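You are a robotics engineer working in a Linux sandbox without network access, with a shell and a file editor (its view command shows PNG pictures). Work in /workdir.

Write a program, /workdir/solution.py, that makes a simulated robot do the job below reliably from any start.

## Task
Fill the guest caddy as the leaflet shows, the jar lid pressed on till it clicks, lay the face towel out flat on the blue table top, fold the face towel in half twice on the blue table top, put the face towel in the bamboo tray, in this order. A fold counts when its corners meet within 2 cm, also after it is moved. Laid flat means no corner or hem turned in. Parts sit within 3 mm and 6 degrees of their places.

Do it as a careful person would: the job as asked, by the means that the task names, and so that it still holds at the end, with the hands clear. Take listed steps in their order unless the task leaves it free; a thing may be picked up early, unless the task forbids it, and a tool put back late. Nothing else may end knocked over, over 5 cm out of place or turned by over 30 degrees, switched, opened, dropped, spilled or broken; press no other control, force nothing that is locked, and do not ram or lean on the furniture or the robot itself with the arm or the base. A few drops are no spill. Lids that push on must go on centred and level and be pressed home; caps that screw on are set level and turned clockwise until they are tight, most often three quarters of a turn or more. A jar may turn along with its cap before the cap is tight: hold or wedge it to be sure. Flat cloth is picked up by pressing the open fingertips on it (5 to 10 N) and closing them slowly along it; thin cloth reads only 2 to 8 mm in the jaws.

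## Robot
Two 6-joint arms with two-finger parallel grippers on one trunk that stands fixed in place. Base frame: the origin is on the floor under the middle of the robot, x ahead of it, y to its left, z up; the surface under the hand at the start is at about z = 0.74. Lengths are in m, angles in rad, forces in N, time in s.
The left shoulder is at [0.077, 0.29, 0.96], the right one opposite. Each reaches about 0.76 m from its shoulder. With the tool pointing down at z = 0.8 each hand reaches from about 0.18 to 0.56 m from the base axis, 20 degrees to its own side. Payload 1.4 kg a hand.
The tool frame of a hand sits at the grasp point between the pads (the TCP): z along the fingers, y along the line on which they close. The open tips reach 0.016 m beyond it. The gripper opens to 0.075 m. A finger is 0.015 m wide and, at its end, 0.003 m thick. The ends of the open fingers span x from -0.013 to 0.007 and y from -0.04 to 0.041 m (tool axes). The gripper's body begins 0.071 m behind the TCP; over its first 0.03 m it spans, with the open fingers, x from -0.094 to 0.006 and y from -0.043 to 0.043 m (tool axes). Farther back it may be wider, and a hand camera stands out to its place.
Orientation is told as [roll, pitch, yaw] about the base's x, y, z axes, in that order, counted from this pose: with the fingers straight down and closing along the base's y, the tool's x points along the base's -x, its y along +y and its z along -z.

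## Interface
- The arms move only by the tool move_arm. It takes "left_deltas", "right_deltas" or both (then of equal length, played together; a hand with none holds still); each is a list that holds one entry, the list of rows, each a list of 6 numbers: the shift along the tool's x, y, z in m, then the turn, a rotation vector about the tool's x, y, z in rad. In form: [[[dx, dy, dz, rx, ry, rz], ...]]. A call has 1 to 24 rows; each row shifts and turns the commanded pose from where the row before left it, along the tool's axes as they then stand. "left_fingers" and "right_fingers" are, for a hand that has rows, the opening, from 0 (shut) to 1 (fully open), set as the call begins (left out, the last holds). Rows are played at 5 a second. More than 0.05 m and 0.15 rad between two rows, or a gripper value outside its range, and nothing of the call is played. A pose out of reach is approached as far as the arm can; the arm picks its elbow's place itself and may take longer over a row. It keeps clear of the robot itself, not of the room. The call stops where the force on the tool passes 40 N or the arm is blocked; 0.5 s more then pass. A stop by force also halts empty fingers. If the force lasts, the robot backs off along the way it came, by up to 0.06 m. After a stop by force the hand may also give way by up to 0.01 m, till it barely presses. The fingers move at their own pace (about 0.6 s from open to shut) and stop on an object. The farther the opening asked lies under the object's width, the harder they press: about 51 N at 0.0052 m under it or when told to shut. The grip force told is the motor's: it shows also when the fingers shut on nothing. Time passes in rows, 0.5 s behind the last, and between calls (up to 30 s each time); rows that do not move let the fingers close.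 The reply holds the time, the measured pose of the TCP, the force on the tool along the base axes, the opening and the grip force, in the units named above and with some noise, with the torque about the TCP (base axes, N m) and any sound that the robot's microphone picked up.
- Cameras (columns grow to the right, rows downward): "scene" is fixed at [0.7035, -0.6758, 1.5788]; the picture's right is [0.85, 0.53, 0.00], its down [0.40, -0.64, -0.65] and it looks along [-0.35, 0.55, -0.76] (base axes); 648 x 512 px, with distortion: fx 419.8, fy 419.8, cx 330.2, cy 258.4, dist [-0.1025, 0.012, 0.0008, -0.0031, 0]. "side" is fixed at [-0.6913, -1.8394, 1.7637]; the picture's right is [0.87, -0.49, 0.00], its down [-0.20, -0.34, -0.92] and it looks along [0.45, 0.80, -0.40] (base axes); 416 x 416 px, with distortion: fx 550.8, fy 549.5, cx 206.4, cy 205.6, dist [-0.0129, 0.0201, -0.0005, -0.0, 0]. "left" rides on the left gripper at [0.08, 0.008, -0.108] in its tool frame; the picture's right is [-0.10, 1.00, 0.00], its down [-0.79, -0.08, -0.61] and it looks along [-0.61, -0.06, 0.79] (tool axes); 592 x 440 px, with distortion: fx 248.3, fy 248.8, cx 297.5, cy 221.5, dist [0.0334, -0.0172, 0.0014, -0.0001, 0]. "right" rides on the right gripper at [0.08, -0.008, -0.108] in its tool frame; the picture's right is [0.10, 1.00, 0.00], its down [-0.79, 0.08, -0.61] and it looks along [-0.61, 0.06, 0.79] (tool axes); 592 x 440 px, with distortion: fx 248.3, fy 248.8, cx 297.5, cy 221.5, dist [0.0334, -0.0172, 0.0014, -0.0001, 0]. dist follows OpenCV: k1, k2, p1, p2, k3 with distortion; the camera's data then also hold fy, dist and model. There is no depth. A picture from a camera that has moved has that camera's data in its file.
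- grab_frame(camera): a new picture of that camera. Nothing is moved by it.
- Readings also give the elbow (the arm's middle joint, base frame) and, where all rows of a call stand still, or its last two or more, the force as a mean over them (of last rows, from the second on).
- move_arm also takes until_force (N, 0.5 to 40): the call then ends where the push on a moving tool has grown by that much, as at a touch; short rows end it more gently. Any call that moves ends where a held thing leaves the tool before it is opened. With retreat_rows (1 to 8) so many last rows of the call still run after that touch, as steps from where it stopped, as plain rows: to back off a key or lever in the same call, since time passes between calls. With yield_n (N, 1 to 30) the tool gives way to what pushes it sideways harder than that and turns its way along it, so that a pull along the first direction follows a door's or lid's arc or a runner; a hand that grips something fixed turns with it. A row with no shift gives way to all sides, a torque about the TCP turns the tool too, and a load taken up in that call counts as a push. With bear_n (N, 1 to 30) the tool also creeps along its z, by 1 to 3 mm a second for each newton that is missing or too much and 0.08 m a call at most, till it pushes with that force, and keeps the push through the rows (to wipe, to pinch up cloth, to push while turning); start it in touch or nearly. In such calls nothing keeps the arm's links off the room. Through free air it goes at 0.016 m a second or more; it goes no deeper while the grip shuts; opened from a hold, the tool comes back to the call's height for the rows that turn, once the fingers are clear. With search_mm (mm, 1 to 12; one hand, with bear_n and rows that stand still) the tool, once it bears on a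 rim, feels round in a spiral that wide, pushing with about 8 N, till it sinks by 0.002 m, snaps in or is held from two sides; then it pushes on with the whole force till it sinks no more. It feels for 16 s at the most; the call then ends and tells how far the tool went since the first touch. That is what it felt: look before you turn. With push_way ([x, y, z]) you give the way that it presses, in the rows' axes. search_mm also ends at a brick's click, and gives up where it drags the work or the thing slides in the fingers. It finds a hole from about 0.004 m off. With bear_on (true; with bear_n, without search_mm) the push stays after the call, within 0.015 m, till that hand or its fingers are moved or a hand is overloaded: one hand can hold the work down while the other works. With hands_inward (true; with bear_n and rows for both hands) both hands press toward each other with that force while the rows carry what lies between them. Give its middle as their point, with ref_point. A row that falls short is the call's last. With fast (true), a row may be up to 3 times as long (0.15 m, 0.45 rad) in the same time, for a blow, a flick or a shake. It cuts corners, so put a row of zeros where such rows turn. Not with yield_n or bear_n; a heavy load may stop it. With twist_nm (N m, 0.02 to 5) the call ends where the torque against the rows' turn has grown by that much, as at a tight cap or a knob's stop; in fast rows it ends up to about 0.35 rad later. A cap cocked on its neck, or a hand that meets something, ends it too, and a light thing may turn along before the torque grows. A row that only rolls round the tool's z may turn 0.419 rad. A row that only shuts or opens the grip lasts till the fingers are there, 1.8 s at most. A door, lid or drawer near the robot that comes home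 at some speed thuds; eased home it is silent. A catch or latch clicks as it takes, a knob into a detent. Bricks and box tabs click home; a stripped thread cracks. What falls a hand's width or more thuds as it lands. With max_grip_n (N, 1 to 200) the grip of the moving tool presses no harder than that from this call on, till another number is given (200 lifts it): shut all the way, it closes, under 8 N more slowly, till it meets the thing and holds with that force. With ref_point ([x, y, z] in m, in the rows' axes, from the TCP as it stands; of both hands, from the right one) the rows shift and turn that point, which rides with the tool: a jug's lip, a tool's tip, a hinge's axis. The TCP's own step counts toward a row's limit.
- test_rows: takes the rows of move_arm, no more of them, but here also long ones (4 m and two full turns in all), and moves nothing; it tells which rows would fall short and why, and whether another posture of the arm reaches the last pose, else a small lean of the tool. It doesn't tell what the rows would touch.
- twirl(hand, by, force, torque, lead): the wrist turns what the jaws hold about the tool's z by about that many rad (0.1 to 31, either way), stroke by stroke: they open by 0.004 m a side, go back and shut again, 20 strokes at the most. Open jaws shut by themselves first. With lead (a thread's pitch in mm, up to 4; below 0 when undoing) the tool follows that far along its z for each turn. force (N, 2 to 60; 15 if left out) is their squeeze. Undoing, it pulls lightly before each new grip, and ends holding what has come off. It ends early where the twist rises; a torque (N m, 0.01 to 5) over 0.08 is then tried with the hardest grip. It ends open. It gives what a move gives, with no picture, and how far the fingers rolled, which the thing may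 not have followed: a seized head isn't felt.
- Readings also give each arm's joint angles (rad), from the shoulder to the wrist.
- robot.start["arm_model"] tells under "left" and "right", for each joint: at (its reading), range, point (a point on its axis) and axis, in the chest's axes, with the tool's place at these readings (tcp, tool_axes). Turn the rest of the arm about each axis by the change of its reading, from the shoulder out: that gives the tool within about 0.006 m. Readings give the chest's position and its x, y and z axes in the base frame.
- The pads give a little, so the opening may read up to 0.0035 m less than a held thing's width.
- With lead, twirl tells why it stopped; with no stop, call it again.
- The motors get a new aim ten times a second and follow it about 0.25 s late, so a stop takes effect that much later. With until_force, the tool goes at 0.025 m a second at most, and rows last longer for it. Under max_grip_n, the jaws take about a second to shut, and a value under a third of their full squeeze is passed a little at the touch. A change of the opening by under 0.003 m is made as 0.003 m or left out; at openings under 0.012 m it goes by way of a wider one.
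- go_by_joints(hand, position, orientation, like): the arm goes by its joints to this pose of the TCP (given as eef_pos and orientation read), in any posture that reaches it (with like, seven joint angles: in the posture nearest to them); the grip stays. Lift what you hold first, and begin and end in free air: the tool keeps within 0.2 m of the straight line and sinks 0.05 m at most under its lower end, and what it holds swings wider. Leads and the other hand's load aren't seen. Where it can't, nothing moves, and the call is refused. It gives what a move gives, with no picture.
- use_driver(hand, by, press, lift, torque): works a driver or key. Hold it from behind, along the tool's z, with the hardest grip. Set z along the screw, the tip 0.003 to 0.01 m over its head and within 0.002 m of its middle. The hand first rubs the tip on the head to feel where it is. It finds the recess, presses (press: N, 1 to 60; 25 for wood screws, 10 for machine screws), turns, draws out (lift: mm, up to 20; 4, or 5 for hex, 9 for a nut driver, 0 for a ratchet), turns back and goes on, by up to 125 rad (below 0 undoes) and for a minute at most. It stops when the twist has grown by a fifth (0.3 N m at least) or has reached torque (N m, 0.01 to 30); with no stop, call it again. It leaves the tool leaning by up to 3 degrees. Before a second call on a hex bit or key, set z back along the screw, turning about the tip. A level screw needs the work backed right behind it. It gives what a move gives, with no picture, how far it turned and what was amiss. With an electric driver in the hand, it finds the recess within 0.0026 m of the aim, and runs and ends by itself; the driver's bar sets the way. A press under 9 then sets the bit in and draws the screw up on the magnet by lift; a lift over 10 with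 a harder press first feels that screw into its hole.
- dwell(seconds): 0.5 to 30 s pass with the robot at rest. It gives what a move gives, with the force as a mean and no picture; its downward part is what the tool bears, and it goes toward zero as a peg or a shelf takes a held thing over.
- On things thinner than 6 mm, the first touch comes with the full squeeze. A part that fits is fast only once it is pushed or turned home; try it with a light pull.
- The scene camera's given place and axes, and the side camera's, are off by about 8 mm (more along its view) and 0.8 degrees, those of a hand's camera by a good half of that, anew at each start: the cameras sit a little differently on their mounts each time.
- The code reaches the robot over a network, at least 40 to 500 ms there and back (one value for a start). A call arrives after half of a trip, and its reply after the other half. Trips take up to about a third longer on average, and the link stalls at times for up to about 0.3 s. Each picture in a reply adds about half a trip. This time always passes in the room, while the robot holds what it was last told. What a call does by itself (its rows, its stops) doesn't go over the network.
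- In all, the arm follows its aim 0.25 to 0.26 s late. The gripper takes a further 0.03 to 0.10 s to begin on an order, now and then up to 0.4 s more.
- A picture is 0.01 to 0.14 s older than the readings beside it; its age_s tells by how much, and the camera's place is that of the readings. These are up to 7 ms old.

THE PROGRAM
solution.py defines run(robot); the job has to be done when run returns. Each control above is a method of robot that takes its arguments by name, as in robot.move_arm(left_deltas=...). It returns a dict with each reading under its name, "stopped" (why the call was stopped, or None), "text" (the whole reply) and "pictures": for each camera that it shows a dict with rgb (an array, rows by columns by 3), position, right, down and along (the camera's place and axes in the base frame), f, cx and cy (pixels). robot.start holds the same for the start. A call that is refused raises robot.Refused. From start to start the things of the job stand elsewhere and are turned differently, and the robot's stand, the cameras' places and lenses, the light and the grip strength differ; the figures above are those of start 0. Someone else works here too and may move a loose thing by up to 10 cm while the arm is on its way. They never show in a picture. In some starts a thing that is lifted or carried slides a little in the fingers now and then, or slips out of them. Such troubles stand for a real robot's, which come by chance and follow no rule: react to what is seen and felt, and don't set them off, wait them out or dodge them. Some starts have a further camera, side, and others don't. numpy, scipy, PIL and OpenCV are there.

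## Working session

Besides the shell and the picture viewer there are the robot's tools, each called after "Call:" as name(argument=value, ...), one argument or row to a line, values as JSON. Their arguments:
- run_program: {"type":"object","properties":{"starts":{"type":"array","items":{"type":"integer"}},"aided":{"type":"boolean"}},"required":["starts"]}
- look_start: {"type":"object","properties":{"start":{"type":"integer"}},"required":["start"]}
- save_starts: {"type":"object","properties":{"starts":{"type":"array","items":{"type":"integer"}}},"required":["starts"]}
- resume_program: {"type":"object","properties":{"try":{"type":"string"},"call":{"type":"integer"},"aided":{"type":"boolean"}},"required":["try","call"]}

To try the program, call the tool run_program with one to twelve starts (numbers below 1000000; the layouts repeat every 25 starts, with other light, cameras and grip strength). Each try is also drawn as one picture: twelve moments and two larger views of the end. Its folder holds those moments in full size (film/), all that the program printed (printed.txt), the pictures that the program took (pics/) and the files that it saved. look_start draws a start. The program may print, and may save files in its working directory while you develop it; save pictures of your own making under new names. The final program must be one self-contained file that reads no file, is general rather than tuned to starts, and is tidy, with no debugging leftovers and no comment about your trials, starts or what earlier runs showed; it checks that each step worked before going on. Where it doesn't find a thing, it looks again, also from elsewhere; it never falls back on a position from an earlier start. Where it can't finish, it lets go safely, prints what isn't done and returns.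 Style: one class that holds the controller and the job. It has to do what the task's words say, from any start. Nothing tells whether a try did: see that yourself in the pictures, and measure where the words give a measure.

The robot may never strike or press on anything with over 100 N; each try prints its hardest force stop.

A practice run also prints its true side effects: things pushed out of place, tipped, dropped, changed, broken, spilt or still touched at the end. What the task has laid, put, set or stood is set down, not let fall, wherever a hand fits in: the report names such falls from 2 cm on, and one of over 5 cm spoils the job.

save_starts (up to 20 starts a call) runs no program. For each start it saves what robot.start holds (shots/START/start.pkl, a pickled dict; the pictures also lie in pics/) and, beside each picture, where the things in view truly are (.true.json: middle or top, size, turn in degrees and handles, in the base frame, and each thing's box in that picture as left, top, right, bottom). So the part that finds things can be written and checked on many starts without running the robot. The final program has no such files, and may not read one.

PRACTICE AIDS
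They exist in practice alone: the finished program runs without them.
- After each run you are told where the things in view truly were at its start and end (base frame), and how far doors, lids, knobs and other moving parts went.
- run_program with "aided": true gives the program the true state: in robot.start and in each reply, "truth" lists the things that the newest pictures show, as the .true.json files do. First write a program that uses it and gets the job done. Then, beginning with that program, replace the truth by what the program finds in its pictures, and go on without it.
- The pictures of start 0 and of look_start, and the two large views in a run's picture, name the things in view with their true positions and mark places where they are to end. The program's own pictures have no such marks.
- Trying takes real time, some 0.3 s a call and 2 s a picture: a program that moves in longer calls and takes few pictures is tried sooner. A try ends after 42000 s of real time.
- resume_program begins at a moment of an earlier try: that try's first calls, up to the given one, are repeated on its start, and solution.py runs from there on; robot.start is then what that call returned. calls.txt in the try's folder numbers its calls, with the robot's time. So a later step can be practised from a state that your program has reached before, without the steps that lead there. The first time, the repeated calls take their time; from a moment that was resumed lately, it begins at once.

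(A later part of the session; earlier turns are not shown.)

```bash
cd /workdir; cat src/35_cloth.py; cat src/90_job.py
```

```text
# ---------------------------------------------------------------------------- cloth

TOWEL = 0.295           # length of a hem
CLOTH = TABLE + 0.004   # level of a single layer
LAYER = 0.006           # how much each layer adds where the cloth lies loosely
PINCH = 0.042           # opening of the fingers as they come down on cloth
INSET = 0.017           # how far inside a corner they come down
DEEP = 0.075            # the same where both are to stand on the top layer, and take that alone
BITE = 0.017            # how much cloth the inner finger draws in as they shut across an edge
DRAG = 0.06             # how far the towel is dragged as it is laid, which unrolls its far hem
DIAGONAL = 0.212        # of the folded towel
ALONG = 0.055           # how far from its hems the doubled towel is held
LOOKS = 150             # how often the towel is looked at before the job is given up
SQUARE = np.array([[-0.5, 0.5], [-0.5, -0.5], [0.5, -0.5], [0.5, 0.5]])   # from the near left corner
EDGE = 0.016            # least fall in brightness at a layer's edge
SQUEEZED = {1: 0.0018, 2: 0.0031, 4: 0.0064}   # least opening of jaws that hold so many layers
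# The stages in which a hand scoops up an edge of so many layers: its opening and roll, and how far
# inside the edge and how high over the table the middle of its fingers' ends is.
SCOOPS = {2: ((0.066, 0.18, 0.024, 0.006), (0.045, 0.31, 0.038, 0.007), (0.026, 0.52, 0.049, 0.0065),
              (0.0, 0.52, 0.056, 0.008)),
          4: ((0.07, 0.19, 0.032, 0.0066), (0.045, 0.31, 0.045, 0.007), (0.028, 0.52, 0.055, 0.007),
              (0.0, 0.52, 0.063, 0.01))}
# Turns of a hand from the way that leads into a corner, each with its cost.  The fingers shut
# square to a hem, since on the slant the weave gives; best across the hem that is lifted.
TWISTS = {-0.8: 0.0, 2.35: 0.1, 0.8: 1.2, -2.35: 1.3}
# How far inside the middle of a side a hand may take it, and how far turned; the best first.
SIDE_HOLDS = sorted(product((0.025, 0.035, 0.045), np.linspace(-0.6, 0.6, 9)),
                    key=lambda hold: hold[0] + 0.05 * abs(hold[1]))
# How the towel lies when flat, folded once, folded twice and stored: its sides; by how much they may
# be too short, and those at free corners too long, as when a lower layer ends early; how far its
# outline may stray from them; how ragged it may be at the corners where its layers are free; by
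# how much the top layer may end short there, least and most; and the level of its edges.
Lie = namedtuple("Lie", "sides short long stray free gap level")
FLAT = Lie((TOWEL, TOWEL), 0.015, 0.03, 0.0095, {}, None, CLOTH)
HALF = Lie((TOWEL, 0.147), 0.013, 0.012, 0.014, {2: 0.016, 3: 0.016}, None, CLOTH + 0.003)
QUARTER = Lie((0.152, 0.148), 0.02, 0.0095, 0.014, {2: 0.015}, (0.009, 0.0197), CLOTH + 0.008)
STORED = Lie((0.148, 0.154), 0.02, 0.0105, 0.014, {1: 0.018}, (0.009, 0.0192), CLOTH + 0.012)
PLAN = np.moveaxis(np.mgrid[0.08:0.9:0.001, -0.7:0.5:0.001], 0, -1)


def plan_map(views, images, z):
    """The views' images laid on the level z and blended, and where any view shows that level."""
    coarse = np.dstack([PLAN[2::5, 2::5], np.full_like(PLAN[2::5, 2::5, 0], z)])
    total, weight = np.zeros((2,) + PLAN.shape[:2], np.float32)
    for view, image in zip(views, images):
        pixels, far = (cv2.resize(values.astype(np.float32), PLAN.shape[1::-1])
                       for values in (project(view, coarse), norm(coarse - view.place)))
        shown = 1 - cv2.dilate(view.own, np.ones((7, 7), np.uint8)).astype(np.float32)
        shown[:2] = shown[-2:] = shown[:, :2] = shown[:, -2:] = 0.0
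        trust = sample(shown, pixels) / far ** 8
        total += trust * sample(image.astype(np.float32), pixels)
        weight += trust
    return total / np.maximum(weight, 1e-6), weight > 0


def straight_edge(before, after):
    """The ends of the longest straight line at which one map gives way to the other along x."""
    change = cv2.blur(np.roll(before, 5, 0) * np.roll(after, -5, 0), (3, 5))[:, ::4]
    points = PLAN[:, ::4][(change > 0.4) & (change == maximum_filter1d(change, 15, 0))]
    best = points[:0]
    for yaw in np.arange(-0.6, 0.6, 0.01):
        across = points @ yawed(yaw)[:2, 0]
        counts, limits = np.histogram(across, np.arange(-0.3, 1.2, 0.004))
        mine = points[np.abs(across - limits[np.argmax(counts[1:] + counts[:-1]) + 1]) < 0.005]
        best = max(best, mine, key=len)
    if len(best) < 25:
        return None
    middle, way = line_through(best[np.argsort(best[:, 1])])
    return middle + np.percentile((best - middle) @ way, [2, 98])[:, None] * way


def cloth_outline(views, z=CLOTH):
    """The towel's outline on the table, anticlockwise and a point a millimetre, or None.

    It holds what all views agree on, which leaves out cloth that only stands in the line of
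    sight.  seen tells for each point whether the views show what lies beyond it.
    """
    share, known = np.ones(PLAN.shape[:2], np.float32), np.zeros(PLAN.shape[:2], bool)
    for view in views:
        near = cv2.dilate(colour_mask(view, ["towel"]), np.ones((5, 5), np.uint8)) > 0.5
        yellow, shown = plan_map([view], [np.clip(-view.blue - view.red, 0, 1) * near], z)
        share, known = np.where(shown, np.minimum(share, yellow), share), known | shown
    mask = cv2.GaussianBlur(share * known, (0, 0), 1.0) > 0.5
    mask = cv2.morphologyEx(mask.astype(np.uint8), cv2.MORPH_OPEN, np.ones((3, 3), np.uint8))
    contours = cv2.findContours(mask, cv2.RETR_EXTERNAL, cv2.CHAIN_APPROX_NONE)[0]
    contour = max(contours, key=cv2.contourArea, default=None)
    if contour is None or cv2.contourArea(contour) < 1500:
        return None
    points = PLAN[0, 0] + 0.001 * gaussian_filter1d(contour[:, 0, ::-1].astype(float), 1.5, axis=0,
                                                    mode="wrap")
    area = cv2.contourArea(points.astype(np.float32), oriented=True)
    points = resampled(points if area > 0 else points[::-1], 0.001)[0]
    known = cv2.erode(known.astype(np.uint8), np.ones((9, 9), np.uint8))
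    i, j = np.round((points - PLAN[0, 0]) / 0.001).astype(int).T
    return Record(points=points, seen=known[i, j] > 0, area=abs(area), middle=points.mean(0))


def line_through(points):
    """A point on the line that fits the points best, and its way from the first to the last."""
    middle = points.mean(0)
    way = np.linalg.svd(points - middle, full_matrices=False)[2][0]
    return middle, way * np.sign(way @ (points[-1] - points[0]))


def crossing(line, other):
    (p, way), (q, other_way) = line, other
    normal = turned_left(other_way)
    return p + way * ((q - p) @ normal) / (way @ normal)


def bends(cloth, arm=18):
    """How far the outline turns to the left at each point, judged over arm millimetres."""
    ahead = np.roll(cloth.points, -arm, 0) - cloth.points
    behind = cloth.points - np.roll(cloth.points, arm, 0)
    return np.arctan2((turned_left(behind) * ahead).sum(1), (behind * ahead).sum(1))


def cloth_corners(cloth):
    """The outline's sharp corners in their order, each with the way that leads into the cloth
    and a doubt that it is a true corner which lies flat and alone."""
    turn, wide, corners = bends(cloth), bends(cloth, 45), []
    for i in np.flatnonzero((turn > 0.7) & (turn == maximum_filter1d(turn, 31, mode="wrap"))):
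        around = np.arange(i - 30, i + 31) % len(turn)
        if cloth.seen[around[18:-18]].all():
            points = cloth.points[around]
            inward = unit(unit(points[0] - points[30]) + unit(points[-1] - points[30]))
            doubt = 2 * max(0.0, 1.2 - turn[i], turn[i] - 2.0) + 2 * max(0.0, 1.3 - wide[i])
            corners.append(Record(index=i, xy=points[30], inward=inward, doubt=doubt, turn=turn[i]))
    return corners


def hems(cloth):
    """Pairs of corners that may be the ends of a hem, in the outline's order, each with a doubt."""
    corners, turn, found = cloth_corners(cloth), bends(cloth), []
    for a, b in permutations(corners, 2):
        between = np.arange(a.index, a.index + (b.index - a.index) % len(turn)) % len(turn)
        extra = 0.001 * len(between) - TOWEL
        if abs(extra) < 0.07:
            doubt = (0.8 * (a.doubt + b.doubt) + max(40 * extra, -20 * extra - 0.2, 0.0)
                     + 1.5 * max(0.0, turn[between[20:-20]].max() - 0.3))
            found.append(Record(ends=(a, b), middle=(a.xy + b.xy) / 2, doubt=doubt))
    return found


def near_corner(view, corner):
    """A sharp corner of a single layer, as a near view shows it."""
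    cloth = cloth_outline([view])
    if cloth is not None:
        misfit, xy = min(((norm(c.xy - corner.xy) + 0.015 * (c.doubt + norm(c.inward - corner.inward)),
                           tuple(c.xy)) for c in cloth_corners(cloth)), default=(np.inf, None))
        if misfit < 0.055:
            return np.array(xy)
        if norm(cloth.points - corner.xy).min() < 0.012:
            return corner.xy
    raise Trouble("the towel is not where it was seen")


def square_corner(view, corner, z=CLOTH):
    """Where the outermost edges of all layers would meet at a corner, as a near view shows it."""
    cloth, xy = cloth_outline([view], z), corner.xy
    sides = unit(corner.inward + np.outer([1.0, -1.0], turned_left(corner.inward)))
    for window in (0.08, 0.06, 0.05):
        local = np.empty((0, 2)) if cloth is None else (cloth.points[cloth.seen] - xy) @ sides.T
        local = local[(np.abs(local) < window).all(1)]
        if len(local) < 50:
            raise Trouble("the towel is not where it was seen")
        xy = xy + np.percentile(local, 8, axis=0) @ sides
    return xy


def top_corner(view, corner, z):
    """The corner of the top layer, near that of all layers.  Its edges are the innermost lines at
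    which the cloth gets suddenly darker."""
    shade = np.log(view.rgb[..., :2] + 4).mean(-1) + np.minimum(-view.blue - view.red, 0.5)
    sides = unit(corner.inward + np.outer([1.0, -1.0], turned_left(corner.inward)))
    along, slants = np.arange(0.008, 0.032, 0.001), np.linspace(-0.45, 0.45, 11)
    local = np.array([0.012, 0.012])
    for i in (1, 0, 1):
        across, steps = np.arange(-0.015, (0.028, 0.05)[i], 0.0005), []
        for slant in slants:
            grid = (corner.xy + (across[:, None] + slant * (along - 0.02))[..., None] * sides[i]
                    + (local[1 - i] + along)[:, None] * sides[1 - i])
            strip = sample(shade, project(view, np.insert(grid, 2, z, -1)))
            steps.append(np.percentile(gaussian_filter1d(strip, 2.0, 0, 1), 30, 1))
        step = np.max(steps, 0)
        sharp = step - np.minimum(np.roll(step, 8), np.roll(step, -8)).clip(0.0) > EDGE
        k = max(np.flatnonzero(sharp & (step == maximum_filter1d(step, 9))), default=30)
        local[i] = across[k] - 0.014 * slants[np.argmax(steps, 0)[k]] * (across[k] > 0.008)
    return corner.xy + local @ sides


def quadrangle(cloth):
    """The four straight sides that fit the outline: their corners in order, and for each corner
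    how far the cloth stays away from it; misfit is how far the outline strays from the sides."""
    points = cloth.points
    corners = cv2.boxPoints(cv2.minAreaRect((points * 1000).astype(np.float32))) / 1000.0
    corners = corners[np.argsort([heading(corner - cloth.middle) for corner in corners])]
    for _ in range(3):
        ways = np.roll(corners, -1, 0) - corners
        along = ((points[:, None] - corners) * ways).sum(-1) / norm(ways) ** 2
        off = np.abs(((points[:, None] - corners) * turned_left(unit(ways))).sum(-1))
        sides = []
        for i in range(4):
            mine = (off.argmin(1) == i) & (np.abs(along[:, i] - 0.5) < 0.42) & cloth.seen
            if mine.sum() < 30:
                return None
            sides.append(line_through(points[mine]))
        corners = np.array([crossing(sides[i - 1], sides[i]) for i in range(4)])
    corners = np.roll(corners, -np.argmin(corners @ [1.0, -1.0]), 0)
    return Record(corners=corners, sides=norm(np.roll(corners, -1, 0) - corners),
                  missing=norm(points[:, None] - corners).min(0),
                  misfit=off.min(1)[cloth.seen].max())


def corners_of(points):
    """The corners of a rectangle, each with the way that halves its angle."""
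    inward = unit(unit(np.roll(points, 1, 0) - points) + unit(np.roll(points, -1, 0) - points))
    return [Record(xy=xy, inward=way, turn=np.pi / 2) for xy, way in zip(points, inward)]


def leftwards(corners):
    """The way from the right side of a towel to its left."""
    return unit(corners[0] - corners[1] + corners[3] - corners[2])


def raggedness(cloth, corners, i):
    """How far the layers seem to end apart at a corner, by what is missing of that corner and by
    the steps in its outline."""
    sides = unit(corners[[i - 1, (i + 1) % 4]] - corners[i])
    local = (cloth.points - corners[i]) @ np.linalg.inv(sides)
    local = local[(np.abs(local) < 0.045).all(1)]
    hull = cv2.convexHull(local.astype(np.float32))
    step = max(cv2.pointPolygonTest(hull, point, True) for point in local.tolist())
    return (local - local.min(0)).sum(1).min() + 2 * step


def neat_corners(cloth, lie, slack=0.0):
    """The corners, from near left by way of near right, of a towel that lies neatly so; else None."""
    shape = quadrangle(cloth)
    if (shape is None or cloth.seen.mean() < 0.9 or shape.misfit > lie.stray + slack
            or shape.missing.max() > 1.2 * lie.stray + slack):
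        return None
    extra = shape.sides - np.tile(lie.sides, 2)
    long = [lie.long if i in lie.free or (i + 1) % 4 in lie.free else FLAT.long for i in range(4)]
    if (extra.min() < -lie.short - slack or (extra - long).max() > slack
            or any(raggedness(cloth, shape.corners, i) > most + slack for i, most in lie.free.items())):
        return None
    return shape.corners


def swung(first, last, shares):
    """The two ends of a hem on their way from one place to another, at shares of that way."""
    (a, b), (c, d), shares = np.array(first)[:, :2], np.array(last)[:, :2], np.array(shares)
    angles = heading(b - a) + shares * wrap(heading(d - c) - heading(b - a))
    lengths = norm(b - a) + shares * (norm(d - c) - norm(b - a))
    half = (lengths / 2 * np.array([np.cos(angles), np.sin(angles)])).T
    middles = (a + b + np.outer(shares, c + d - a - b)) / 2
    return middles - half, middles + half

    # ------------------------------------------------------------------------ the job

    def look_around(self):
        with suppress(Trouble):
            self.find([*LANDMARK, *SEATS], HANDS)
        if any(name not in self.things for name in LANDMARK):
            raise Trouble("cannot find the caddy and the tray")
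        self.park("right")

    def do_job(self):
        steps = [("find the things", self.look_around)]
        steps += [(f"put the {name} in its place", partial(self.seat_part, name)) for name in SEATS]
        steps += [("fold the towel and put it in the tray", self.do_towel)]
        try:
            while steps:
                steps[0][1]()
                del steps[0]
        except (Trouble, self.robot.Refused) as trouble:
            print(f"Giving up: {trouble}.  Not done:", "; ".join(words for words, _ in steps))
        else:
            print("The job is done.")
        with suppress(Trouble, self.robot.Refused):
            if self.held:
                self.free_hand()
            self.park(*HANDS)


def run(robot):
    GuestCaddyJob(robot).do_job()
```

```bash
cd /workdir; sed -n 205,275p src/70_towel.py; cat src/57_plan.py
```

```text
        if spot is None:
            raise Trouble("no way to take the towel's edge")
        self.sight({hand: spot}, partial(square_corner, z=TABLE + 0.002 + layers * LAYER / 2), OPENING)
        self.press_on({hand: pose_of(spot)}, opening, 7.0, 0.004 + layers * LAYER)
        corner = spot.corners[0]
        for stage in stages[1:]:
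            q = reach(self.true_arm(hand), *pose_in(stage, spot.attitude[1]))[0]
            way = q + self.give(hand, q, -7.0 * UP) - self.aims[hand]
            shares = [0.5, 1.0, 1.0] if stage[0] else [0.4, 0.8, 1.0, 1.0, 1.0]
            stop = self.play({hand: self.aims[hand] + np.outer(shares, way)}, {hand: stage[0]},
                             max_grip_n=50.0)
            if stop and SLIPPED not in stop:   # loose cloth may come and go between open fingers
                break
        if stop or not self.holds_cloth(hand, layers):
            self.let_slip({hand: -stage[2] * inward}, 0.8 * opening)
            raise Trouble(stop or "missed a layer of the towel")
        return spot.attitude[:2], self.tip(hand)[:2] - corner.xy

    def let_slip(self, outwards, opening=0.03):
        """Opens the fingers a little and draws them off the cloth, so far outwards and then up."""
        self.grip(dict.fromkeys(outwards, opening), rows=2)
        self.carry({hand: [self.tip(hand) + at(share * way, rise)
                           for share, rise in ((0.45, 0.003), (1.0, 0.015), (1.3, 0.06))]
                    for hand, way in outwards.items()},
                   {hand: self.attitude(hand) for hand in outwards}, 0.009)

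    def withdraw(self, hands):
        """Opens the fingers and lifts the hands clear of the cloth."""
        self.grip(dict.fromkeys(hands, PINCH), rows=2)
        self.move({hand: [self.lifted(hand, self.pose(hand), 0.84)] for hand in hands}, step=0.02)

    def safely_on_table(self, square, hands):
        """The square; but farther from the table's edge where the hands hold several layers, for the
        towel then hangs doubled and spreads out beyond them."""
        if all(self.reading[hand + "_opening"] < 0.0048 for hand in hands):
            return square
        return square + [max(0.0, self.table_edge() + 0.085 - square[:, 0].min()), 0.0]

    def put_cloth_down(self, square, ends=HANDS):
        """Draws out over the square what still hangs from the hands, and lets go of it; ends
        tells which hand goes to the near left corner and which to the near right."""
        hanging = [hand for hand in HANDS if self.holds_cloth(hand) and self.tip(hand)[2] > TABLE + 0.04]
        lines, ahead = {}, unit(square[3] - square[0])
        for hand, corner in zip(ends, corners_of(self.safely_on_table(square, hanging))):
            # Cloth that hangs from one corner is drawn on the slant, which squares one of its hems.
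            way, most = (ahead, 0.24) if len(hanging) > 1 else (1.13 * corner.inward - 0.2 * ahead, 0.34)
            xy, z = corner.xy + 0.04 * corner.inward, self.tip(hand)[2]
            far = next((far for far in np.arange(min(z - TABLE, most), 0.0, -0.02)
                        if norm(xy + far * way - self.arms[hand].points[0, :2]) < 0.68), 0.0)
            lines[hand] = [at(xy + far * way, z), at(xy, TABLE + 0.02)]
        with suppress(Trouble):
            if hanging:
                self.carry({hand: lines[hand] for hand in hanging},
                           {hand: self.attitude(hand) * [1, 0, 0] for hand in hanging}, 0.02)
        with suppress(Trouble):
            self.withdraw(HANDS)

    # ------------------------------------------------------------------------ spreading the towel

    def take_spot(self, hand, corner, twist, inset=INSET, but=()):
        return self.spot(hand, [corner], at(corner.xy + inset * corner.inward, CLOTH),
                         heading(corner.inward) + SIDE[hand] * twist, but=but)

    def put_spot(self, hand, corner, twist):
        """Where a hand that took a corner with this twist has it just above its place."""
        yaw = heading(corner.inward) + SIDE[hand] * twist
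        shutting = yawed(yaw)[:2, 1]
        across = np.sign(shutting @ corner.inward) * shutting
        tip = at(corner.xy + (INSET + 0.003) * corner.inward + BITE * across, TABLE + 0.015)
        spot = self.spot(hand, [corner], tip, yaw, opening=0.025)
        return spot and Record(**vars(spot), outward=-0.018 * across)

    # ------------------------------------------------------------------------ choosing poses

    def solids(self, *but):
        return [solid_of(name, thing) for name, thing in self.things.items()
                if name not in but and name not in self.held] + [self.leaflet] * bool(self.leaflet)

    def reaches(self, hand, *poses, opening=OPENING):
        """Whether the arm takes these poses with something to spare."""
        arm = self.true_arm(hand)
        for p, axes in poses:
            if norm(p - 0.22 * axes[:, 2] - arm.points[1]) > 0.56:
                return False
            q, miss = reach(arm, p, axes, 0.08)
            if (miss > 5e-4 or body_gap(self.arms[hand], q, opening) < 0.0
                    or inverse(arm, p + 0.012 * unit(p - arm.points[1]), axes, q, 0.08)[1] > 5e-4):
                return False
        return True

    def room(self, hand, pose, opening, rise, solids):
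        """The gap that a hand keeps on its way down to a pose; -1 where it cannot get there."""
        poses = [raised(pose, height) for height in {0.0, rise / 2, rise}]
        least = min(gaps(hand_points(*pose, opening), solids).min() for pose in poses)
        return least if least > 0 and self.reaches(hand, *poses, opening=opening) else -1.0

    def apart(self, poses, opening=OPENING):
        return arms_gap(self.arms, {hand: reach(self.true_arm(hand), *poses[hand])[0]
                                    for hand in HANDS}, opening)

    def bearing(self, hand, p):
        return heading(at(p, 0.0) - self.arms[hand].points[0])

    def lifted(self, hand, pose, level):
        """The pose raised to a level, and drawn in or out as far as the arm needs for that."""
        p, axes = pose
        inward = unit(at(self.arms[hand].points[0] - p, 0.0))
        for pull in sorted(np.arange(-0.08, 0.2, 0.02), key=abs):
            high = at(p, max(p[2], level)) + pull * inward, axes
            if self.reaches(hand, high):
                return high
        return pose

    def leeway(self, paths, opening):
        """By how much moving hands keep farther from things than they should; below 0 if not."""
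        routes = self.routes(paths, 0.02)
        arms = {hand: self.true_arm(hand) for hand in HANDS}
        angles, solids, table = {hand: self.angles(hand) for hand in HANDS}, self.solids(), []
        solids += [self.heap] * bool(self.heap) + [TOP] * bool(self.held)
        for stage in zip(*routes.values()):
            angles.update(zip(routes, stage))
            row = [[arms_gap(self.arms, angles, opening) + 0.01]]
            for hand in routes:
                p, axes, joints, _ = forward(arms[hand], angles[hand])
                points = [hand_points(p, axes, opening)] + [
                    (np.vstack(SHAPES[name].bodies) @ grip.axes.T + grip.p) @ axes.T + p
                    for name, grip in self.held.items() if grip.hand == hand]
                row += [[body_gap(self.arms[hand], angles[hand], opening) + 0.01],
                        gaps(np.vstack(points), solids), gaps(joints[3:], solids) - 0.04]
            table.append(np.concatenate(row))
        wanted = np.minimum(0.02, np.minimum(table[0], table[-1]) - 0.004)
        return (np.array(table) - wanted).min()

    def ways(self, goals):
        """Paths to the goals, the lowest first; a part is rather carried round things than over."""
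        yield {hand: [goal] for hand, goal in goals.items()}
        if self.held and list(goals) == ["left"]:
            (p, axes), (end, end_axes) = self.pose("left"), goals["left"]
            aside = at(turned_left(unit((end - p)[:2])), 0.0)
            for shift, share in product((0.0, 0.05, -0.05, 0.1, -0.1), (0.7, 0.5, 0.3, 0.0)):
                spot = p + share * (end - p) + shift * aside
                turned = rot(share * rotvec(end_axes @ axes.T)) @ axes
                via = [(at(spot, z), turned) for z in (p[2], max(p[2], end[2]))]
                if spot[0] > self.near_edge() + 0.03 and self.reaches("left", *via):
                    yield {"left": [*via, goals["left"]]}
        for level in np.arange(0.8, 1.01, 0.02) if self.held else (0.82, 0.86, 0.9, 0.95, 1.0):
            yield {hand: [self.lifted(hand, pose, level) for pose in (self.pose(hand), goal)] + [goal]
                   for hand, goal in goals.items()}

    def near_edge(self):
        return max(self.table_front or 0.0, STAND.half[0] - 0.02)

    def travel(self, goals, opening=None):
        """Takes hands to their poses by the lowest way that is clear."""
        fingers = None if opening is None else dict.fromkeys(goals, opening)
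        width = opening or max(self.reading[hand + "_opening"] for hand in goals)
        for _ in range(2):
            ways = []
            for paths in self.ways(goals):
                ways.append((self.leeway(paths, width), paths))
                if ways[-1][0] >= 0:
                    break
            leeway, paths = max(ways, key=lambda way: way[0])
            if leeway < -0.012 and len(goals) > 1:
                self.park("left")
                self.travel({"right": goals["right"]}, opening)
                return self.travel({"left": goals["left"]}, opening)
            if leeway < -0.012:
                raise Trouble("no clear way for the " + " and ".join(goals) + " hand")
            stop = self.move(paths, 0.02 if self.held else 0.035, fingers=fingers)
            if not stop or all(norm(self.pose(hand)[0] - goals[hand][0]) < 0.012 for hand in goals):
                return
            if "out of reach" not in stop:
                break
        raise Trouble(stop)

    def vantage(self, hand, points):
        """A pose from which the hand's camera shows most of the points, steeply and from near."""
        place, camera = self.cameras[hand]
        shoulder = self.arms[hand].points[0]
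        facing, poses, costs = self.bearing(hand, points.mean(0)), [], []
        spots = np.array([at(shoulder + far * yawed(facing + swing)[:, 0], z) for far, swing, z in product(
            np.arange(0.2, 0.56, 0.04), (-0.6, -0.3, 0.0, 0.3, 0.6), (0.92, 0.96, 1.0, 1.04, 1.08))])
        for yaw, pitch in product(np.arange(-1.6, 1.61, 0.4), (-0.15, 0.0, 0.15, 0.3, 0.45)):
            axes = tool_axes(facing + yaw, pitch)
            eyes = spots + axes @ place
            rays = points - eyes[:, None]
            x, y, depth = np.moveaxis(rays @ axes @ camera.T, -1, 0)
            x, y = np.abs(x) / np.maximum(depth, 0.01), y / np.maximum(depth, 0.01)
            shown = (x < 1.1) & (np.abs(y) < 0.82) & ((y < -0.15) | (x > np.minimum(0.55 + 0.75 * y, 0.8)))
            cost = 3 * (1 - shown.mean(1)) + (norm(rays[..., :2]) / -rays[..., 2]).mean(1) \
                + norm(rays).mean(1)
            poses += [(spot, axes) for spot in spots]
            costs += list(np.where(eyes[:, 0] > STAND.half[0] + 0.01, cost, np.inf))
        return next(poses[i] for i in np.argsort(costs)
                    if self.room(hand, poses[i], OPENING, 0.0, self.solids()) > 0.025)

    def rest_pose(self, hand):
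        return np.array([0.29, SIDE[hand] * 0.42, 0.99]), tool_axes(SIDE[hand] * 0.3, 0.05)

    def park(self, *hands):
        """Takes empty hands out to their own sides."""
        goals = {hand: self.rest_pose(hand) for hand in hands
                 if norm(self.pose(hand)[0] - self.rest_pose(hand)[0]) > 0.03}
        if goals:
            if arms_gap(self.arms, {hand: self.angles(hand) for hand in HANDS}, OPENING) < 0.025:
                self.move({hand: [self.lifted(hand, (p + [0.0, SIDE[hand] * 0.03, 0.02], axes), 0.0)]
                           for hand in HANDS for p, axes in [self.pose(hand)]}, step=0.015)
            self.travel(goals, OPENING)
```

```bash
cd /workdir/dev; ./seq.sh 081; cat lks.sh; cat seq.sh
```

```text
803: lay@177(0.37) lay@206(0.74) ! tug@222(0.74) down@225(0.74) down@251(0.43) tug@252(0.43) lay@277(0.7) lay@316(0.77) down@340(0.44) tug@341(0.44) lay@369(0.97) lay@398(1.0) f1@428(31,31,8,8) f2@452(w25) down@473(0.46) tug@474(0.46) lay@496(0.58) lay@519(1.0) f1@546(7,7,9,9) f2@570(w26) down@589(0.42) tug@590(0.42) lay@614(0.75) lay@645(0.99) lay@672(0.97) lay@700(1.0) ! f1@721(243,243,285,285) down@724(0.95) lay@749(1.0) f1@777(7,7,9,9) f2@800(w17) tray@825(w16) END(w16) 
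805: down@199(0.34) tug@200(0.34) down@224(0.38) tug@225(0.38) lay@249(0.75) lay@274(1.0) f1@299(14,14,22,22) down@324(0.39) tug@325(0.39) lay@348(0.52) lay@372(1.0) lay@397(0.98) ! lay@422(0.97) down@425(0.97) lay@461(1.0) lay@499(0.86) down@523(0.47) tug@524(0.47) lay@546(0.54) lay@574(0.85) lay@600(0.85) lay@627(0.98) lay@654(0.86) lay@682(1.0) f1@709(9,9,6,6) f2@735(w19) down@754(0.45) tug@755(0.45) lay@787(1.0) lay@817(0.71) down@839(0.5) tug@840(0.5) lay@862(0.56) 
807: lay@161(0.99) lay@186(1.0) lay@209(1.0) f1@236(5,9,9,5) f2@258(w39) down@278(0.59) tug@279(0.59) lay@301(0.93) lay@325(1.0) lay@354(0.99) lay@383(0.99) down@408(0.37) tug@409(0.37) lay@436(0.37) lay@464(0.47) lay@506(0.33) down@528(0.28) tug@529(0.28) lay@558(0.8) lay@586(1.0) lay@613(0.99) f1@639(9,9,9,9) f2@662(w17) tray@689(w17) down@711(0.4) tug@712(0.4) down@734(0.45) tug@735(0.45) lay@783(0.73) 
812: ! lay@143(0.36) down@146(0.36) down@166(0.48) tug@167(0.48) lay@204(0.59) lay@228(0.66) lay@268(0.35) ! tug@279(0.35) down@282(0.35) down@306(0.45) tug@307(0.45) lay@332(0.53) lay@359(0.77) lay@386(1.0) f1@413(4,4,6,6) f2@435(w17) tray@460(w18) down@482(0.39) tug@483(0.39) ! lay@507(0.21) down@511(0.25) ! lay@557(0.29) down@560(0.29) down@583(0.47) tug@584(0.47) lay@609(0.46) lay@640(0.97) lay@668(1.0) f1@697(20,16,16,20) down@736(0.36) tug@737(0.36) lay@766(0.5) lay@794(0.47) lay@819(0.87) lay@845(1.0) f1@874(7,7,2,2) f2@897(w30) down@922(0.5) tug@923(0.5) 
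813: lay@149(1.0) lay@177(0.96) lay@204(0.82) lay@228(0.82) lay@252(0.88) lay@287(0.57) lay@313(0.88) lay@352(0.42) lay@375(0.48) lay@403(0.41) lay@427(0.35) down@453(0.42) tug@454(0.42) lay@481(0.36) lay@510(0.8) lay@534(0.81) ! lay@556(0.18) down@560(0.31) lay@599(0.51) down@621(0.59) tug@622(0.59) lay@648(0.97) lay@678(0.87) lay@704(0.98) ! lay@715(0.98) down@718(0.98) lay@747(0.89) lay@819(0.41) 
814: lay@174(0.99) f1@201(13,11,11,13) f2@225(w30) down@245(0.49) tug@246(0.49) ! lay@256(0.49) down@259(0.49) lay@282(0.53) lay@312(0.99) f1@337(8,8,10,10) f2@362(w20) tray@387(w23) down@410(0.48) tug@411(0.48) lay@437(0.63) lay@463(1.0) f1@489(5,12,12,5) f2@515(w38) down@536(0.52) tug@537(0.52) lay@561(0.55) lay@589(0.58) ! lay@613(0.19) down@617(0.26) down@641(0.36) tug@642(0.36) down@662(0.31) tug@663(0.31) lay@688(0.51) lay@712(1.0) 
817: down@150(0.43) tug@151(0.43) lay@172(0.99) f1@196(7,13,13,7) f2@219(w24) down@242(0.48) tug@243(0.48) down@267(0.41) tug@268(0.41) ! lay@278(0.41) down@281(0.41) down@314(0.41) tug@315(0.41) down@337(0.32) tug@338(0.32) lay@363(0.39) lay@387(0.84) ! lay@408(0.14) down@412(0.28) down@435(0.51) tug@436(0.51) lay@457(0.73) lay@484(0.98) f1@510(9,9,6,6) f2@533(w24) down@554(0.32) tug@555(0.32) down@577(0.29) tug@578(0.29) down@605(0.35) tug@606(0.35) lay@653(0.39) lay@680(0.55) lay@708(0.76) lay@735(1.0) f1@761(10,10,3,3) f2@784(w20) down@821(0.41) tug@822(0.41) 
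819: down@152(0.82) tug@153(0.82) lay@178(1.0) f1@204(8,11,11,8) f2@230(w37) down@250(0.55) tug@251(0.55) down@273(0.47) tug@274(0.47) lay@299(0.96) lay@327(0.96) lay@355(0.83) lay@383(0.83) lay@418(0.85) lay@446(0.53) lay@473(1.0) ! f1@497(248,288,288,248) down@500(0.95) lay@521(1.0) ! f1@542(227,289,289,227) down@545(0.93) lay@566(0.69) lay@587(0.59) lay@618(1.0) f1@644(15,6,6,15) f2@671(w42) down@691(0.57) tug@692(0.57) down@714(0.5) tug@715(0.5) lay@742(0.64) lay@770(0.88) 
820: lay@170(0.34) down@197(0.36) tug@198(0.36) down@219(0.43) tug@220(0.43) lay@244(0.99) lay@271(1.0) f1@300(6,6,8,8) f2@320(w17) tray@346(w20) down@366(0.4) tug@367(0.4) lay@398(0.62) lay@449(0.37) down@469(0.24) tug@470(0.24) down@491(0.47) tug@492(0.47) lay@515(0.78) lay@538(1.0) f1@566(11,3,3,11) f2@588(w19) tray@613(w19) END(w19) 
822: END(w231) 
823: down@166(0.39) tug@167(0.39) lay@193(0.99) f1@220(9,13,13,9) down@242(0.39) tug@243(0.39) down@263(0.45) tug@264(0.45) down@288(0.48) tug@289(0.48) lay@317(0.62) lay@348(0.99) f1@379(7,13,13,7) f2@400(w38) down@420(0.52) tug@421(0.52) lay@449(0.54) lay@477(1.0) f1@505(8,12,12,8) f2@527(w19) down@548(0.37) tug@549(0.37) lay@573(0.6) lay@599(0.95) lay@627(0.99) lay@655(0.99) f1@684(0,0,8,8) f2@704(w15) tray@731(w15) END(w15) 
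824: down@176(0.43) tug@177(0.43) ! lay@187(0.43) down@190(0.43) down@213(0.43) tug@214(0.43) lay@241(0.48) lay@268(0.96) lay@291(1.0) f1@316(11,6,6,11) f2@338(w31) down@359(0.53) tug@360(0.53) lay@387(0.92) lay@413(0.97) lay@441(1.0) f1@464(9,9,9,9) f2@486(w23) down@506(0.43) tug@507(0.43) down@539(0.37) tug@540(0.37) lay@568(0.5) lay@598(1.0) lay@624(0.99) ! f1@643(284,256,256,284) down@646(0.95) lay@667(1.0) f1@690(16,12,12,16) down@712(0.4) tug@713(0.4) lay@737(0.42) lay@760(0.46) down@782(0.45) tug@783(0.45) lay@805(0.46) lay@827(0.43) 
#!/bin/bash
# lks.sh RUN START [from] [count]: top views of the looks
n=$(grep -E '\] see_towel' /workdir/runs/$1_start$2/log.txt | sed -E 's/^\[([0-9]+) .*/\1/' | awk -v a=${3:-0} '$1>=a' | head -${4:-24} | sed "s/^/$1_$2:/")
python t_top.py 0.2 ${5:-5} $n
#!/bin/bash
# seq.sh RUN: one line per start with the steps and how open the towel lay after each
for d in /workdir/runs/${1}_start*; do echo -n "${d##*start}: "; grep -E '^\[[0-9]+ [0-9]+\] ([a-z0-9]+\.end|END|TROUBLE [a-z0-9]+ )' $d/log.txt | grep -v 'TROUBLE in' | sed -E 's/^\[([0-9]+) [0-9]+\] (f2|tray)\.end .*wide ([0-9]+).*/\2@\1(w\3)/; s/^\[([0-9]+) [0-9]+\] f1\.end .*near \[([0-9, ]+)\].*/f1@\1(\2)/; s/^\[([0-9]+) [0-9]+\] ([a-z0-9]+)\.end .*open ([0-9.]+) .*/\2@\1(\3)/; s/^\[[0-9 ]+\] TROUBLE.*/!/; s/^\[[0-9 ]+\] END.*wide ([0-9]+).*/END(w\1)/; s/, /,/g' | tr '\n' ' '; echo; done
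```

```bash
cd /workdir && python - <<'E'
import sys; sys.path.insert(0,'dev')
from ed import edit
edit('src/70_towel.py',
("""        self.park(*set(HANDS) - set(spots))
        for _ in range(2):
            self.travel({hand: self.aloft(""","""        for _ in range(2):
            self.travel({hand: self.aloft("""),
("""after a miss, farther in.\"\"\"
        for _ in range(tries):""","""after a miss, farther in.\"\"\"
        self.park(*set(HANDS) - set(spots))
        for _ in range(tries):"""),
("""        self.sight({hand: spot}, partial(square_corner, z=TABLE + 0.002""","""        self.park("left")
        self.sight({hand: spot}, partial(square_corner, z=TABLE + 0.002"""),
("""        view = self.sight({"right": spot}, partial(""","""        self.park("left")
        view = self.sight({"right": spot}, partial("""))
E
sed -n 255,285p src/70_towel.py | tail -5; sed -n 283,310p src/70_towel.py; cd dev; ./lks.sh 081 805 0 30 6
```

```text
        for plan in sorted((dict(zip(options, choice)) for choice in product(*options.values())),
                           key=plan_cost):
            takes, puts = ([getattr(plan[hand], end) for hand in HANDS] for end in ("take", "put"))
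            lines = swung([spot.tip for spot in takes], [spot.tip for spot in puts], shares)
            if all(self.apart({hand: tip_at(at(line[i], CLOTH), tool_axes(
            takes, puts = ([getattr(plan[hand], end) for hand in HANDS] for end in ("take", "put"))
            lines = swung([spot.tip for spot in takes], [spot.tip for spot in puts], shares)
            if all(self.apart({hand: tip_at(at(line[i], CLOTH), tool_axes(
                    *take.attitude + share * (put.attitude - take.attitude)))
                    for hand, line, take, put in zip(HANDS, lines, takes, puts)}, PINCH) > 0.02
                   for i, share in enumerate(shares)):
                return plan
        return None

    def plan_lay(self, hem, square):
        """How the hands take a hem and lay it along the near side of the square; or None.  With
        its ends the other way round, the towel is turned over."""
        plans = []
        for over in (0, 1):
            options = {hand: [] for hand in HANDS}
            for hand, end, goal in zip(HANDS, np.roll(hem.ends, over), corners_of(square)):
                for twist, cost in TWISTS.items():
                    take = self.take_spot(hand, end, twist + over * np.pi / 2)
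                    put = take and self.put_spot(hand, goal, twist)
                    if put:
                        cost *= max(1.0, end.turn / 1.6)
                        options[hand].append(Record(take=take, put=put,
                                                    cost=cost + take.cost + put.cost + 0.3 * over))
            plans.append(self.pair(options))
        return min(filter(None, plans), key=plan_cost, default=None)

    def best_lay(self, found, square):
        """The plan for the hem that is the surest and the easiest to take; or None."""
```

View /workdir/view/a.png

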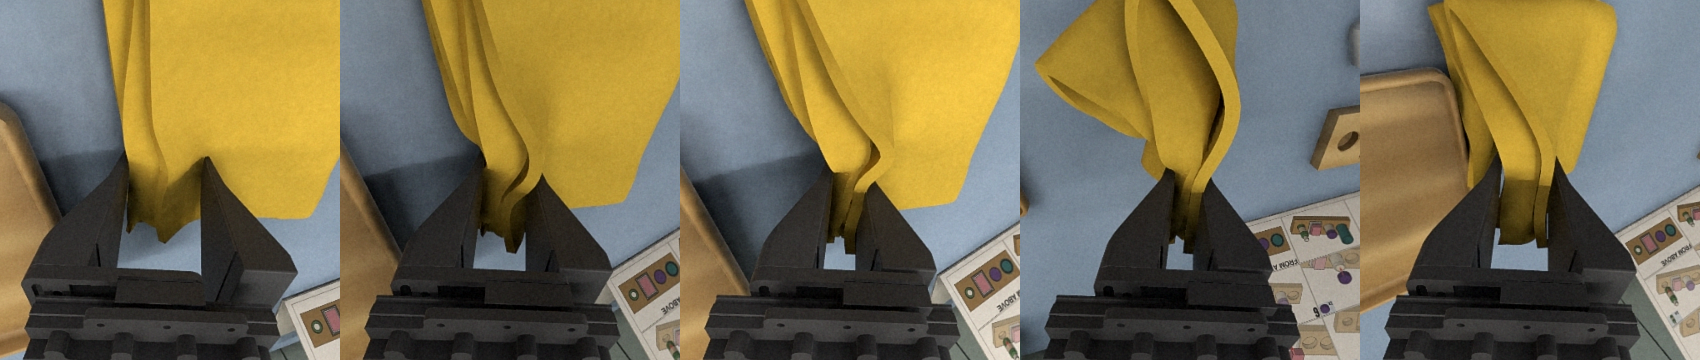

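```bash
cd /workdir/dev; cat t_top.py; ls -la ../view | head -20
```

```text
# t_top.py half cols RUN_start:call ... : top views from the hand pictures just before a call (raw, nearest view wins) with true corners
from lib import *
half,cols=float(sys.argv[1]),int(sys.argv[2]); ims=[];labs=[];C={}
for a in sys.argv[3:]:
    r,n=a.split(':')[:2]; n=int(n); r=r.replace('_','_start')
    if r not in C: C[r]=run_log(r),states(r)
    D,S=C[r]; ks=[k for k in sorted(S) if k<=n][-int((a.split(':')+[2])[2]):]; views=[]
    for k in ks:
        J=job_at(D,S,k)
        views.append(J.look(D['calls'][k-1][1]['camera']))
    t=next(filter(None,(towel_truth(D['calls'][k][2]) for k in range(ks[-1]-1,len(D['calls'])))))
    c=np.array(t['own_corners']); m=(c.max(0)+c.min(0))/2; cl=cloth_outline(views)
    g=np.moveaxis(np.mgrid[m[0]+half:m[0]-half:-.001,m[1]+half:m[1]-half:-.001],0,-1); g=np.dstack([g,np.full(g.shape[:2],.744)])
    tot=0;w=1e-9
    for v in views:
        px=project(v,g); sh=1-cv2.dilate(v.own,np.ones((7,7),np.uint8)).astype(np.float32); sh[:2]=sh[-2:]=sh[:,:2]=sh[:,-2:]=0
        tr=(sample(sh,px)/norm(g-v.place)**30*1e-12)[...,None]; tot=tot+tr*sample(v.rgb,px); w=w+tr
    o=np.ascontiguousarray(np.clip(tot/w,0,255).astype(np.uint8)[...,::-1]); px=lambda p:((m[:2]+half-np.array(p)[...,:2])*1000)[...,::-1]
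    for i,p in enumerate(c): dots(o,px(p),1,(0,0,255),2); cv2.putText(o,str(i),tuple((px(p)+4).astype(int).tolist()),0,.5,(0,0,255),1)
    if cl is not None and os.environ.get("OL"):
        dots(o,px(cl.points[::3]),1,(0,160,0),0)
        for k in cloth_corners(cl): dots(o,px(k.xy),1,(255,0,0),2)
    ims.append(o); labs.append(a+' %.2f'%t['lies_open'])
montage(ims,cols,'view/a.png',1.0,None,labs)
total 7152
drwxr-xr-x  2 agent agent    4096 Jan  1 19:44 .
drwxr-xr-x 10 agent agent    4096 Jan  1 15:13 ..
-rw-r--r--  1 agent agent  965007 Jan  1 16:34 a.png
-rw-r--r--  1 agent agent  439495 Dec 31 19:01 b.png
-rw-r--r--  1 agent agent 3186262 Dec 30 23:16 c.png
-rw-r--r--  1 agent agent  345190 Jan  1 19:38 cs.png
-rw-r--r--  1 agent agent  406509 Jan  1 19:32 cs_a.png
-rw-r--r--  1 agent agent 1960609 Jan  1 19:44 g7.png
```

```bash
cd /workdir/dev; ls -la view 2>/dev/null | head; head -30 lib.py; find /workdir -name a.png -mmin -30
```

```text
total 4456
drwxr-xr-x  2 agent agent    4096 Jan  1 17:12 .
drwxr-xr-x 16 agent agent    4096 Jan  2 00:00 ..
-rw-r--r--  1 agent agent 4551878 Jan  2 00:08 a.png
import glob,sys,pickle,json,os,time
sys.path.insert(0,'/workdir/dev')
open('/tmp/all.py','w').write(''.join(open(_f).read() for _f in sorted(glob.glob('/workdir/src/*.py'))))
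exec(compile(open('/tmp/all.py').read(),'/tmp/all.py','exec'))
from cam import load, truth
from montage import montage
np.set_printoptions(precision=2,suppress=True,linewidth=200)
NAMES={'soap dish':'dish','guest soap':'soap','balm jar':'jar','jar lid':'lid','lotion bottle':'bottle','tooth mug':'mug','guest caddy':'caddy','bamboo tray':'tray','leaflet':'leaflet'}
def rpy(o): return Rotation.from_euler('xyz',o).as_matrix()@DOWN
def bgr(v): return np.ascontiguousarray(np.clip(v['rgb'] if isinstance(v,dict) else v.rgb,0,255).astype(np.uint8)[...,::-1])
def true_pose(t):
    return np.array([t['centre'][0],t['centre'][1],t['foot_top_z'][0]]),yawed(np.radians(t['yaw']+90))
def big(v,s=3): return cv2.resize(bgr(v),None,fx=s,fy=s,interpolation=cv2.INTER_CUBIC)
def dots(o,uv,s=3,col=(0,0,255),r=1):
    for a in np.reshape(uv,(-1,2)):
        if np.abs(a).max()<5000: cv2.circle(o,tuple(((a+0.5)*s-0.5).round().astype(int).tolist()),r,col,-1)

def log(*a): print(*a)
def run_log(r):
    D=pickle.load(open(glob.glob(f'/workdir/runs/{r}/log.pkl')[0],'rb'))
    for n,kw,rr in D['calls']:
        for p in (rr.get('pictures') or {}).values(): p['rgb']=cv2.imdecode(p['rgb'],1)
    return D
class Fake:
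    def __init__(s,start): s.start=start
    def grab_frame(s,camera): return s.r
    def dwell(s,seconds): return s.reading
def replay(r,upto=None):
    "yields (call number, job, view, reply) for each hand picture"
    D=run_log(r); rb=Fake(D['start']); J=GuestCaddyJob(rb)
/workdir/dev/view/a.png
```

```bash
cd /workdir/dev; rm -rf view; ln -s /workdir/view view; ./lks.sh 081 805 0 30 6; ./lg.sh 081 'see_towel|lay\.p1' 170 805 | head -70
```

```text
== 805
[185 272] see_towel neat [] seen 1.00 area 0.0295 [[469,7],[519,-118],[685,-127],[710,45]] sides [134,166,174,244] missing [16,13,25,22] misfit 20 rag [27,56,42] hems [1.
[206 304] see_towel neat [] seen 1.00 area 0.0302 [[465,2],[531,-134],[691,-118],[715,43]] sides [152,160,163,254] missing [20,19,16,18] misfit 21 rag [33,59,40] hems [0.
[235 361] see_towel neat [] seen 1.00 area 0.0359 [[351,102],[381,-134],[641,-117],[468,48]] sides [238,261,240,128] missing [16,1,47,1] misfit 32 rag  hems [2.3,2.3,3.5]
[243 377] lay.p1 [[380,-132,756],[558,-95,752],[521,-54,764],[366,55,758]] open 0.36 near [161,55,55,188] wide 244 [6.6,2.7] [[375,72,760],[396,-128,758]]
[259 413] see_towel neat [] seen 1.00 area 0.0645 [[394,119],[393,-151],[624,-164],[672,66]] sides [270,231,235,284] missing [12,1,5,13] misfit 22 rag [7,5,30] hems [0.0,
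[267 427] lay.p1 [[410,-145,760],[629,-168,753],[592,58,746],[423,118,783]] open 0.81 near [220,220,179,179] wide 352 [2.7,2.3] [[421,117,758],[412,-138,758]]
[281 459] see_towel neat [0] seen 1.00 area 0.0855 [[345,96],[348,-202],[640,-185],[635,104]] sides [299,292,290,290] missing [1,4,2,9] misfit 7 rag [7,4,15] hems [0.0,0.
[306 508] see_towel neat [] seen 1.00 area 0.0430 [[334,58],[370,-239],[516,-220],[473,80]] sides [299,148,304,141] missing [6,9,10,16] misfit 11 rag [13,18,25] hems [0.3
[331 555] see_towel neat [] seen 1.00 area 0.0321 [[428,90],[367,-209],[473,-174],[596,-91]] sides [305,112,148,247] missing [22,20,3,32] misfit 44 rag  hems [1.2,1.7,2.7
[341 572] lay.p1 [[480,-154,743],[470,-182,768],[575,-43,743],[471,61,749]] open 0.39 near [30,30,146,147] wide 243 [4.3,5.5] [[434,46,759],[400,-186,757]]
[355 609] see_towel neat [] seen 1.00 area 0.0436 [[385,123],[392,-184],[486,-215],[592,14]] sides [308,99,252,234] missing [18,10,18,7] misfit 16 rag [22,24,7] hems [0.7
[365 623] lay.p1 [[534,-127,743],[452,-205,775],[581,9,757],[446,95,750]] open 0.5 near [113,113,144,160] wide 300 [2.7,3.9] [[568,14,757],[457,-196,757]]
[382 661] see_towel neat [0] seen 1.00 area 0.0846 [[268,64],[360,-210],[636,-135],[552,146]] sides [289,286,293,296] missing [4,3,7,2] misfit 7 rag [6,7,5] hems [0.0,0.0
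[390 681] lay.p1 [[627,-114,751],[355,-211,743],[282,77,744],[542,133,767]] open 0.95 near [261,289,266,261] wide 394 [2.3,4.3] [[545,127,758],[616,-118,753]]
[407 721] see_towel neat [0] seen 1.00 area 0.0825 [[359,105],[275,-167],[548,-248],[635,33]] sides [285,285,295,285] missing [0,0,4,6] misfit 5 rag [7,7,6] hems [0.0,0.0
[434 769] see_towel neat [] seen 1.00 area 0.0821 [[368,108],[271,-176],[557,-235],[634,32]] sides [300,292,279,276] missing [1,6,4,3] misfit 11 rag [8,5,11] hems [0.0,0.
[454 798] lay.p1 [[285,-179,741],[552,-224,772],[626,14,746],[366,108,747]] open 0.94 near [271,249,249,276] wide 392 [2.7,2.3] [[640,8,749],[552,-223,757]]
[474 842] see_towel neat [0] seen 1.00 area 0.0827 [[280,83],[360,-189],[637,-125],[565,155]] sides [284,285,288,294] missing [4,1,4,8] misfit 8 rag [20,4,16] hems [0.2,0
[492 864] lay.p1 [[627,-102,744],[357,-188,743],[305,103,751],[551,147,778]] open 0.91 near [260,283,250,250] wide 387 [2.7,3.5] [[554,136,756],[618,-106,748]]
[509 905] see_towel neat [] seen 1.00 area 0.0723 [[367,101],[315,-177],[546,-245],[621,39]] sides [282,240,294,262] missing [1,1,4,5] misfit 9 rag [10,6,7] hems [0.0,0.1
[530 947] see_towel neat [] seen 1.00 area 0.0400 [[458,124],[324,-180],[430,-190],[609,73]] sides [332,107,318,160] missing [15,32,14,38] misfit 23 rag  hems [3.6,3.7]
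[539 966] lay.p1 [[443,-78,743],[373,-177,762],[491,-61,743],[496,75,743]] open 0.43 near [51,121,51,136] wide 280 [4.7,4.3] [[457,93,758],[377,-178,759]]
[556 1004] see_towel neat [] seen 1.00 area 0.0459 [[349,122],[363,-224],[572,-45],[433,129]] sides [346,275,222,85] missing [11,25,5,1] misfit 23 rag [47,7,14] hems [0.5
[567 1025] lay.p1 [[492,29,743],[359,-183,760],[559,-57,752],[407,101,743]] open 0.53 near [109,236,109,111] wide 288 [4.7,3.1] [[552,-46,755],[362,-182,759]]
[584 1064] see_towel neat [] seen 1.00 area 0.0725 [[317,84],[370,-198],[625,-140],[548,143]] sides [287,262,293,238] missing [4,4,7,3] misfit 8 rag [8,8,6] hems [0.0,0.2
[593 1080] lay.p1 [[607,-124,745],[390,-185,781],[336,83,779],[533,130,764]] open 0.81 near [225,225,203,203] wide 346 [3.5,3.5] [[536,122,757],[601,-125,749]]
[610 1123] see_towel neat [] seen 1.00 area 0.0715 [[366,99],[313,-180],[528,-256],[622,26]] sides [285,228,297,266] missing [1,1,5,7] misfit 9 rag [5,7,9] hems [0.0,0.1,
[620 1141] lay.p1 [[352,-192,749],[519,-244,758],[602,4,765],[386,89,777]] open 0.81 near [175,175,232,232] wide 359 [3.5,3.1] [[603,4,761],[522,-238,758]]
[637 1182] see_towel neat [0] seen 1.00 area 0.0822 [[268,75],[337,-198],[623,-132],[546,146]] sides [281,293,288,287] missing [9,6,5,7] misfit 6 rag [10,5,9] hems [0.0,0
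[647 1198] lay.p1 [[607,-119,752],[350,-203,745],[275,84,734],[530,137,758]] open 0.94 near [267,270,260,260] wide 389 [3.1,2.7] [[535,127,759],[603,-123,754]]
[664 1238] see_towel neat [] seen 1.00 area 0.0717 [[369,106],[337,-175],[570,-225],[625,64]] sides [283,238,294,260] missing [0,1,5,6] misfit 9 rag [10,7,7] hems [0.0,0.
[675 1256] lay.p1 [[378,-190,756],[559,-216,753],[622,44,759],[393,101,764]] open 0.83 near [183,183,236,236] wide 358 [2.7,3.1] [[614,46,759],[560,-213,754]]
[692 1295] see_towel neat [0] seen 1.00 area 0.0843 [[307,85],[333,-199],[624,-178],[595,116]] sides [285,292,295,289] missing [4,3,5,4] misfit 4 rag [8,7,7] hems [0.0,0.
[716 1341] see_towel neat [1] seen 1.00 area 0.0433 [[335,60],[371,-234],[517,-214],[480,81]] sides [296,147,297,146] missing [2,1,6,7] misfit 6 rag [4,7,8] hems [0.0,0.0
[738 1374] see_towel neat [2,3] seen 1.00 area 0.0220 [[349,-87],[361,-226],[509,-221],[496,-66]] sides [139,148,156,149] missing [1,2,4,4] misfit 4 rag [9,13,9] hems [1.
[761 1414] see_towel neat [] seen 1.00 area 0.0365  hems [1.1,1.9,2.4]
[780 1437] lay.p1 [[585,124,743],[595,-33,749],[448,-198,765],[522,51,748]] open 0.42 near [96,111,221,96] wide 350 [2.7,4.3] [[600,-42,753],[448,-190,759]]
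[797 1476] see_towel neat [] seen 1.00 area 0.0826 [[306,67],[334,-210],[617,-215],[601,80]] sides [279,284,296,295] missing [3,8,6,6] misfit 9 rag [19,7,10] hems [0.0,0.
[810 1505] lay.p1 [[595,72,748],[306,49,751],[326,-204,751],[623,-190,743]] open 0.94 near [263,254,254,263] wide 397 [3.9,5.1] [[586,71,753],[323,55,758]]
[824 1543] see_towel neat [] seen 1.00 area 0.0601 [[384,60],[407,-165],[676,-125],[674,78]] sides [227,273,203,290] missing [12,6,0,6] misfit 14 rag [27,8,7] hems [0.0,1
[847 1587] see_towel neat [] seen 1.00 area 0.0421 [[313,90],[449,-208],[557,-113],[563,44]] sides [328,145,157,254] missing [17,23,2,2] misfit 16 rag [41,9,13] hems [1.1
[855 1599] lay.p1 [[547,45,750],[433,-47,743],[567,-90,755],[349,70,778]] open 0.47 near [136,141,136,144] wide 270 [3.9,3.5] [[346,72,759],[546,41,753]]
    cloth = self.see_towel(points,lie.level)
  File "solution.py",line 2698,in see_towel
```

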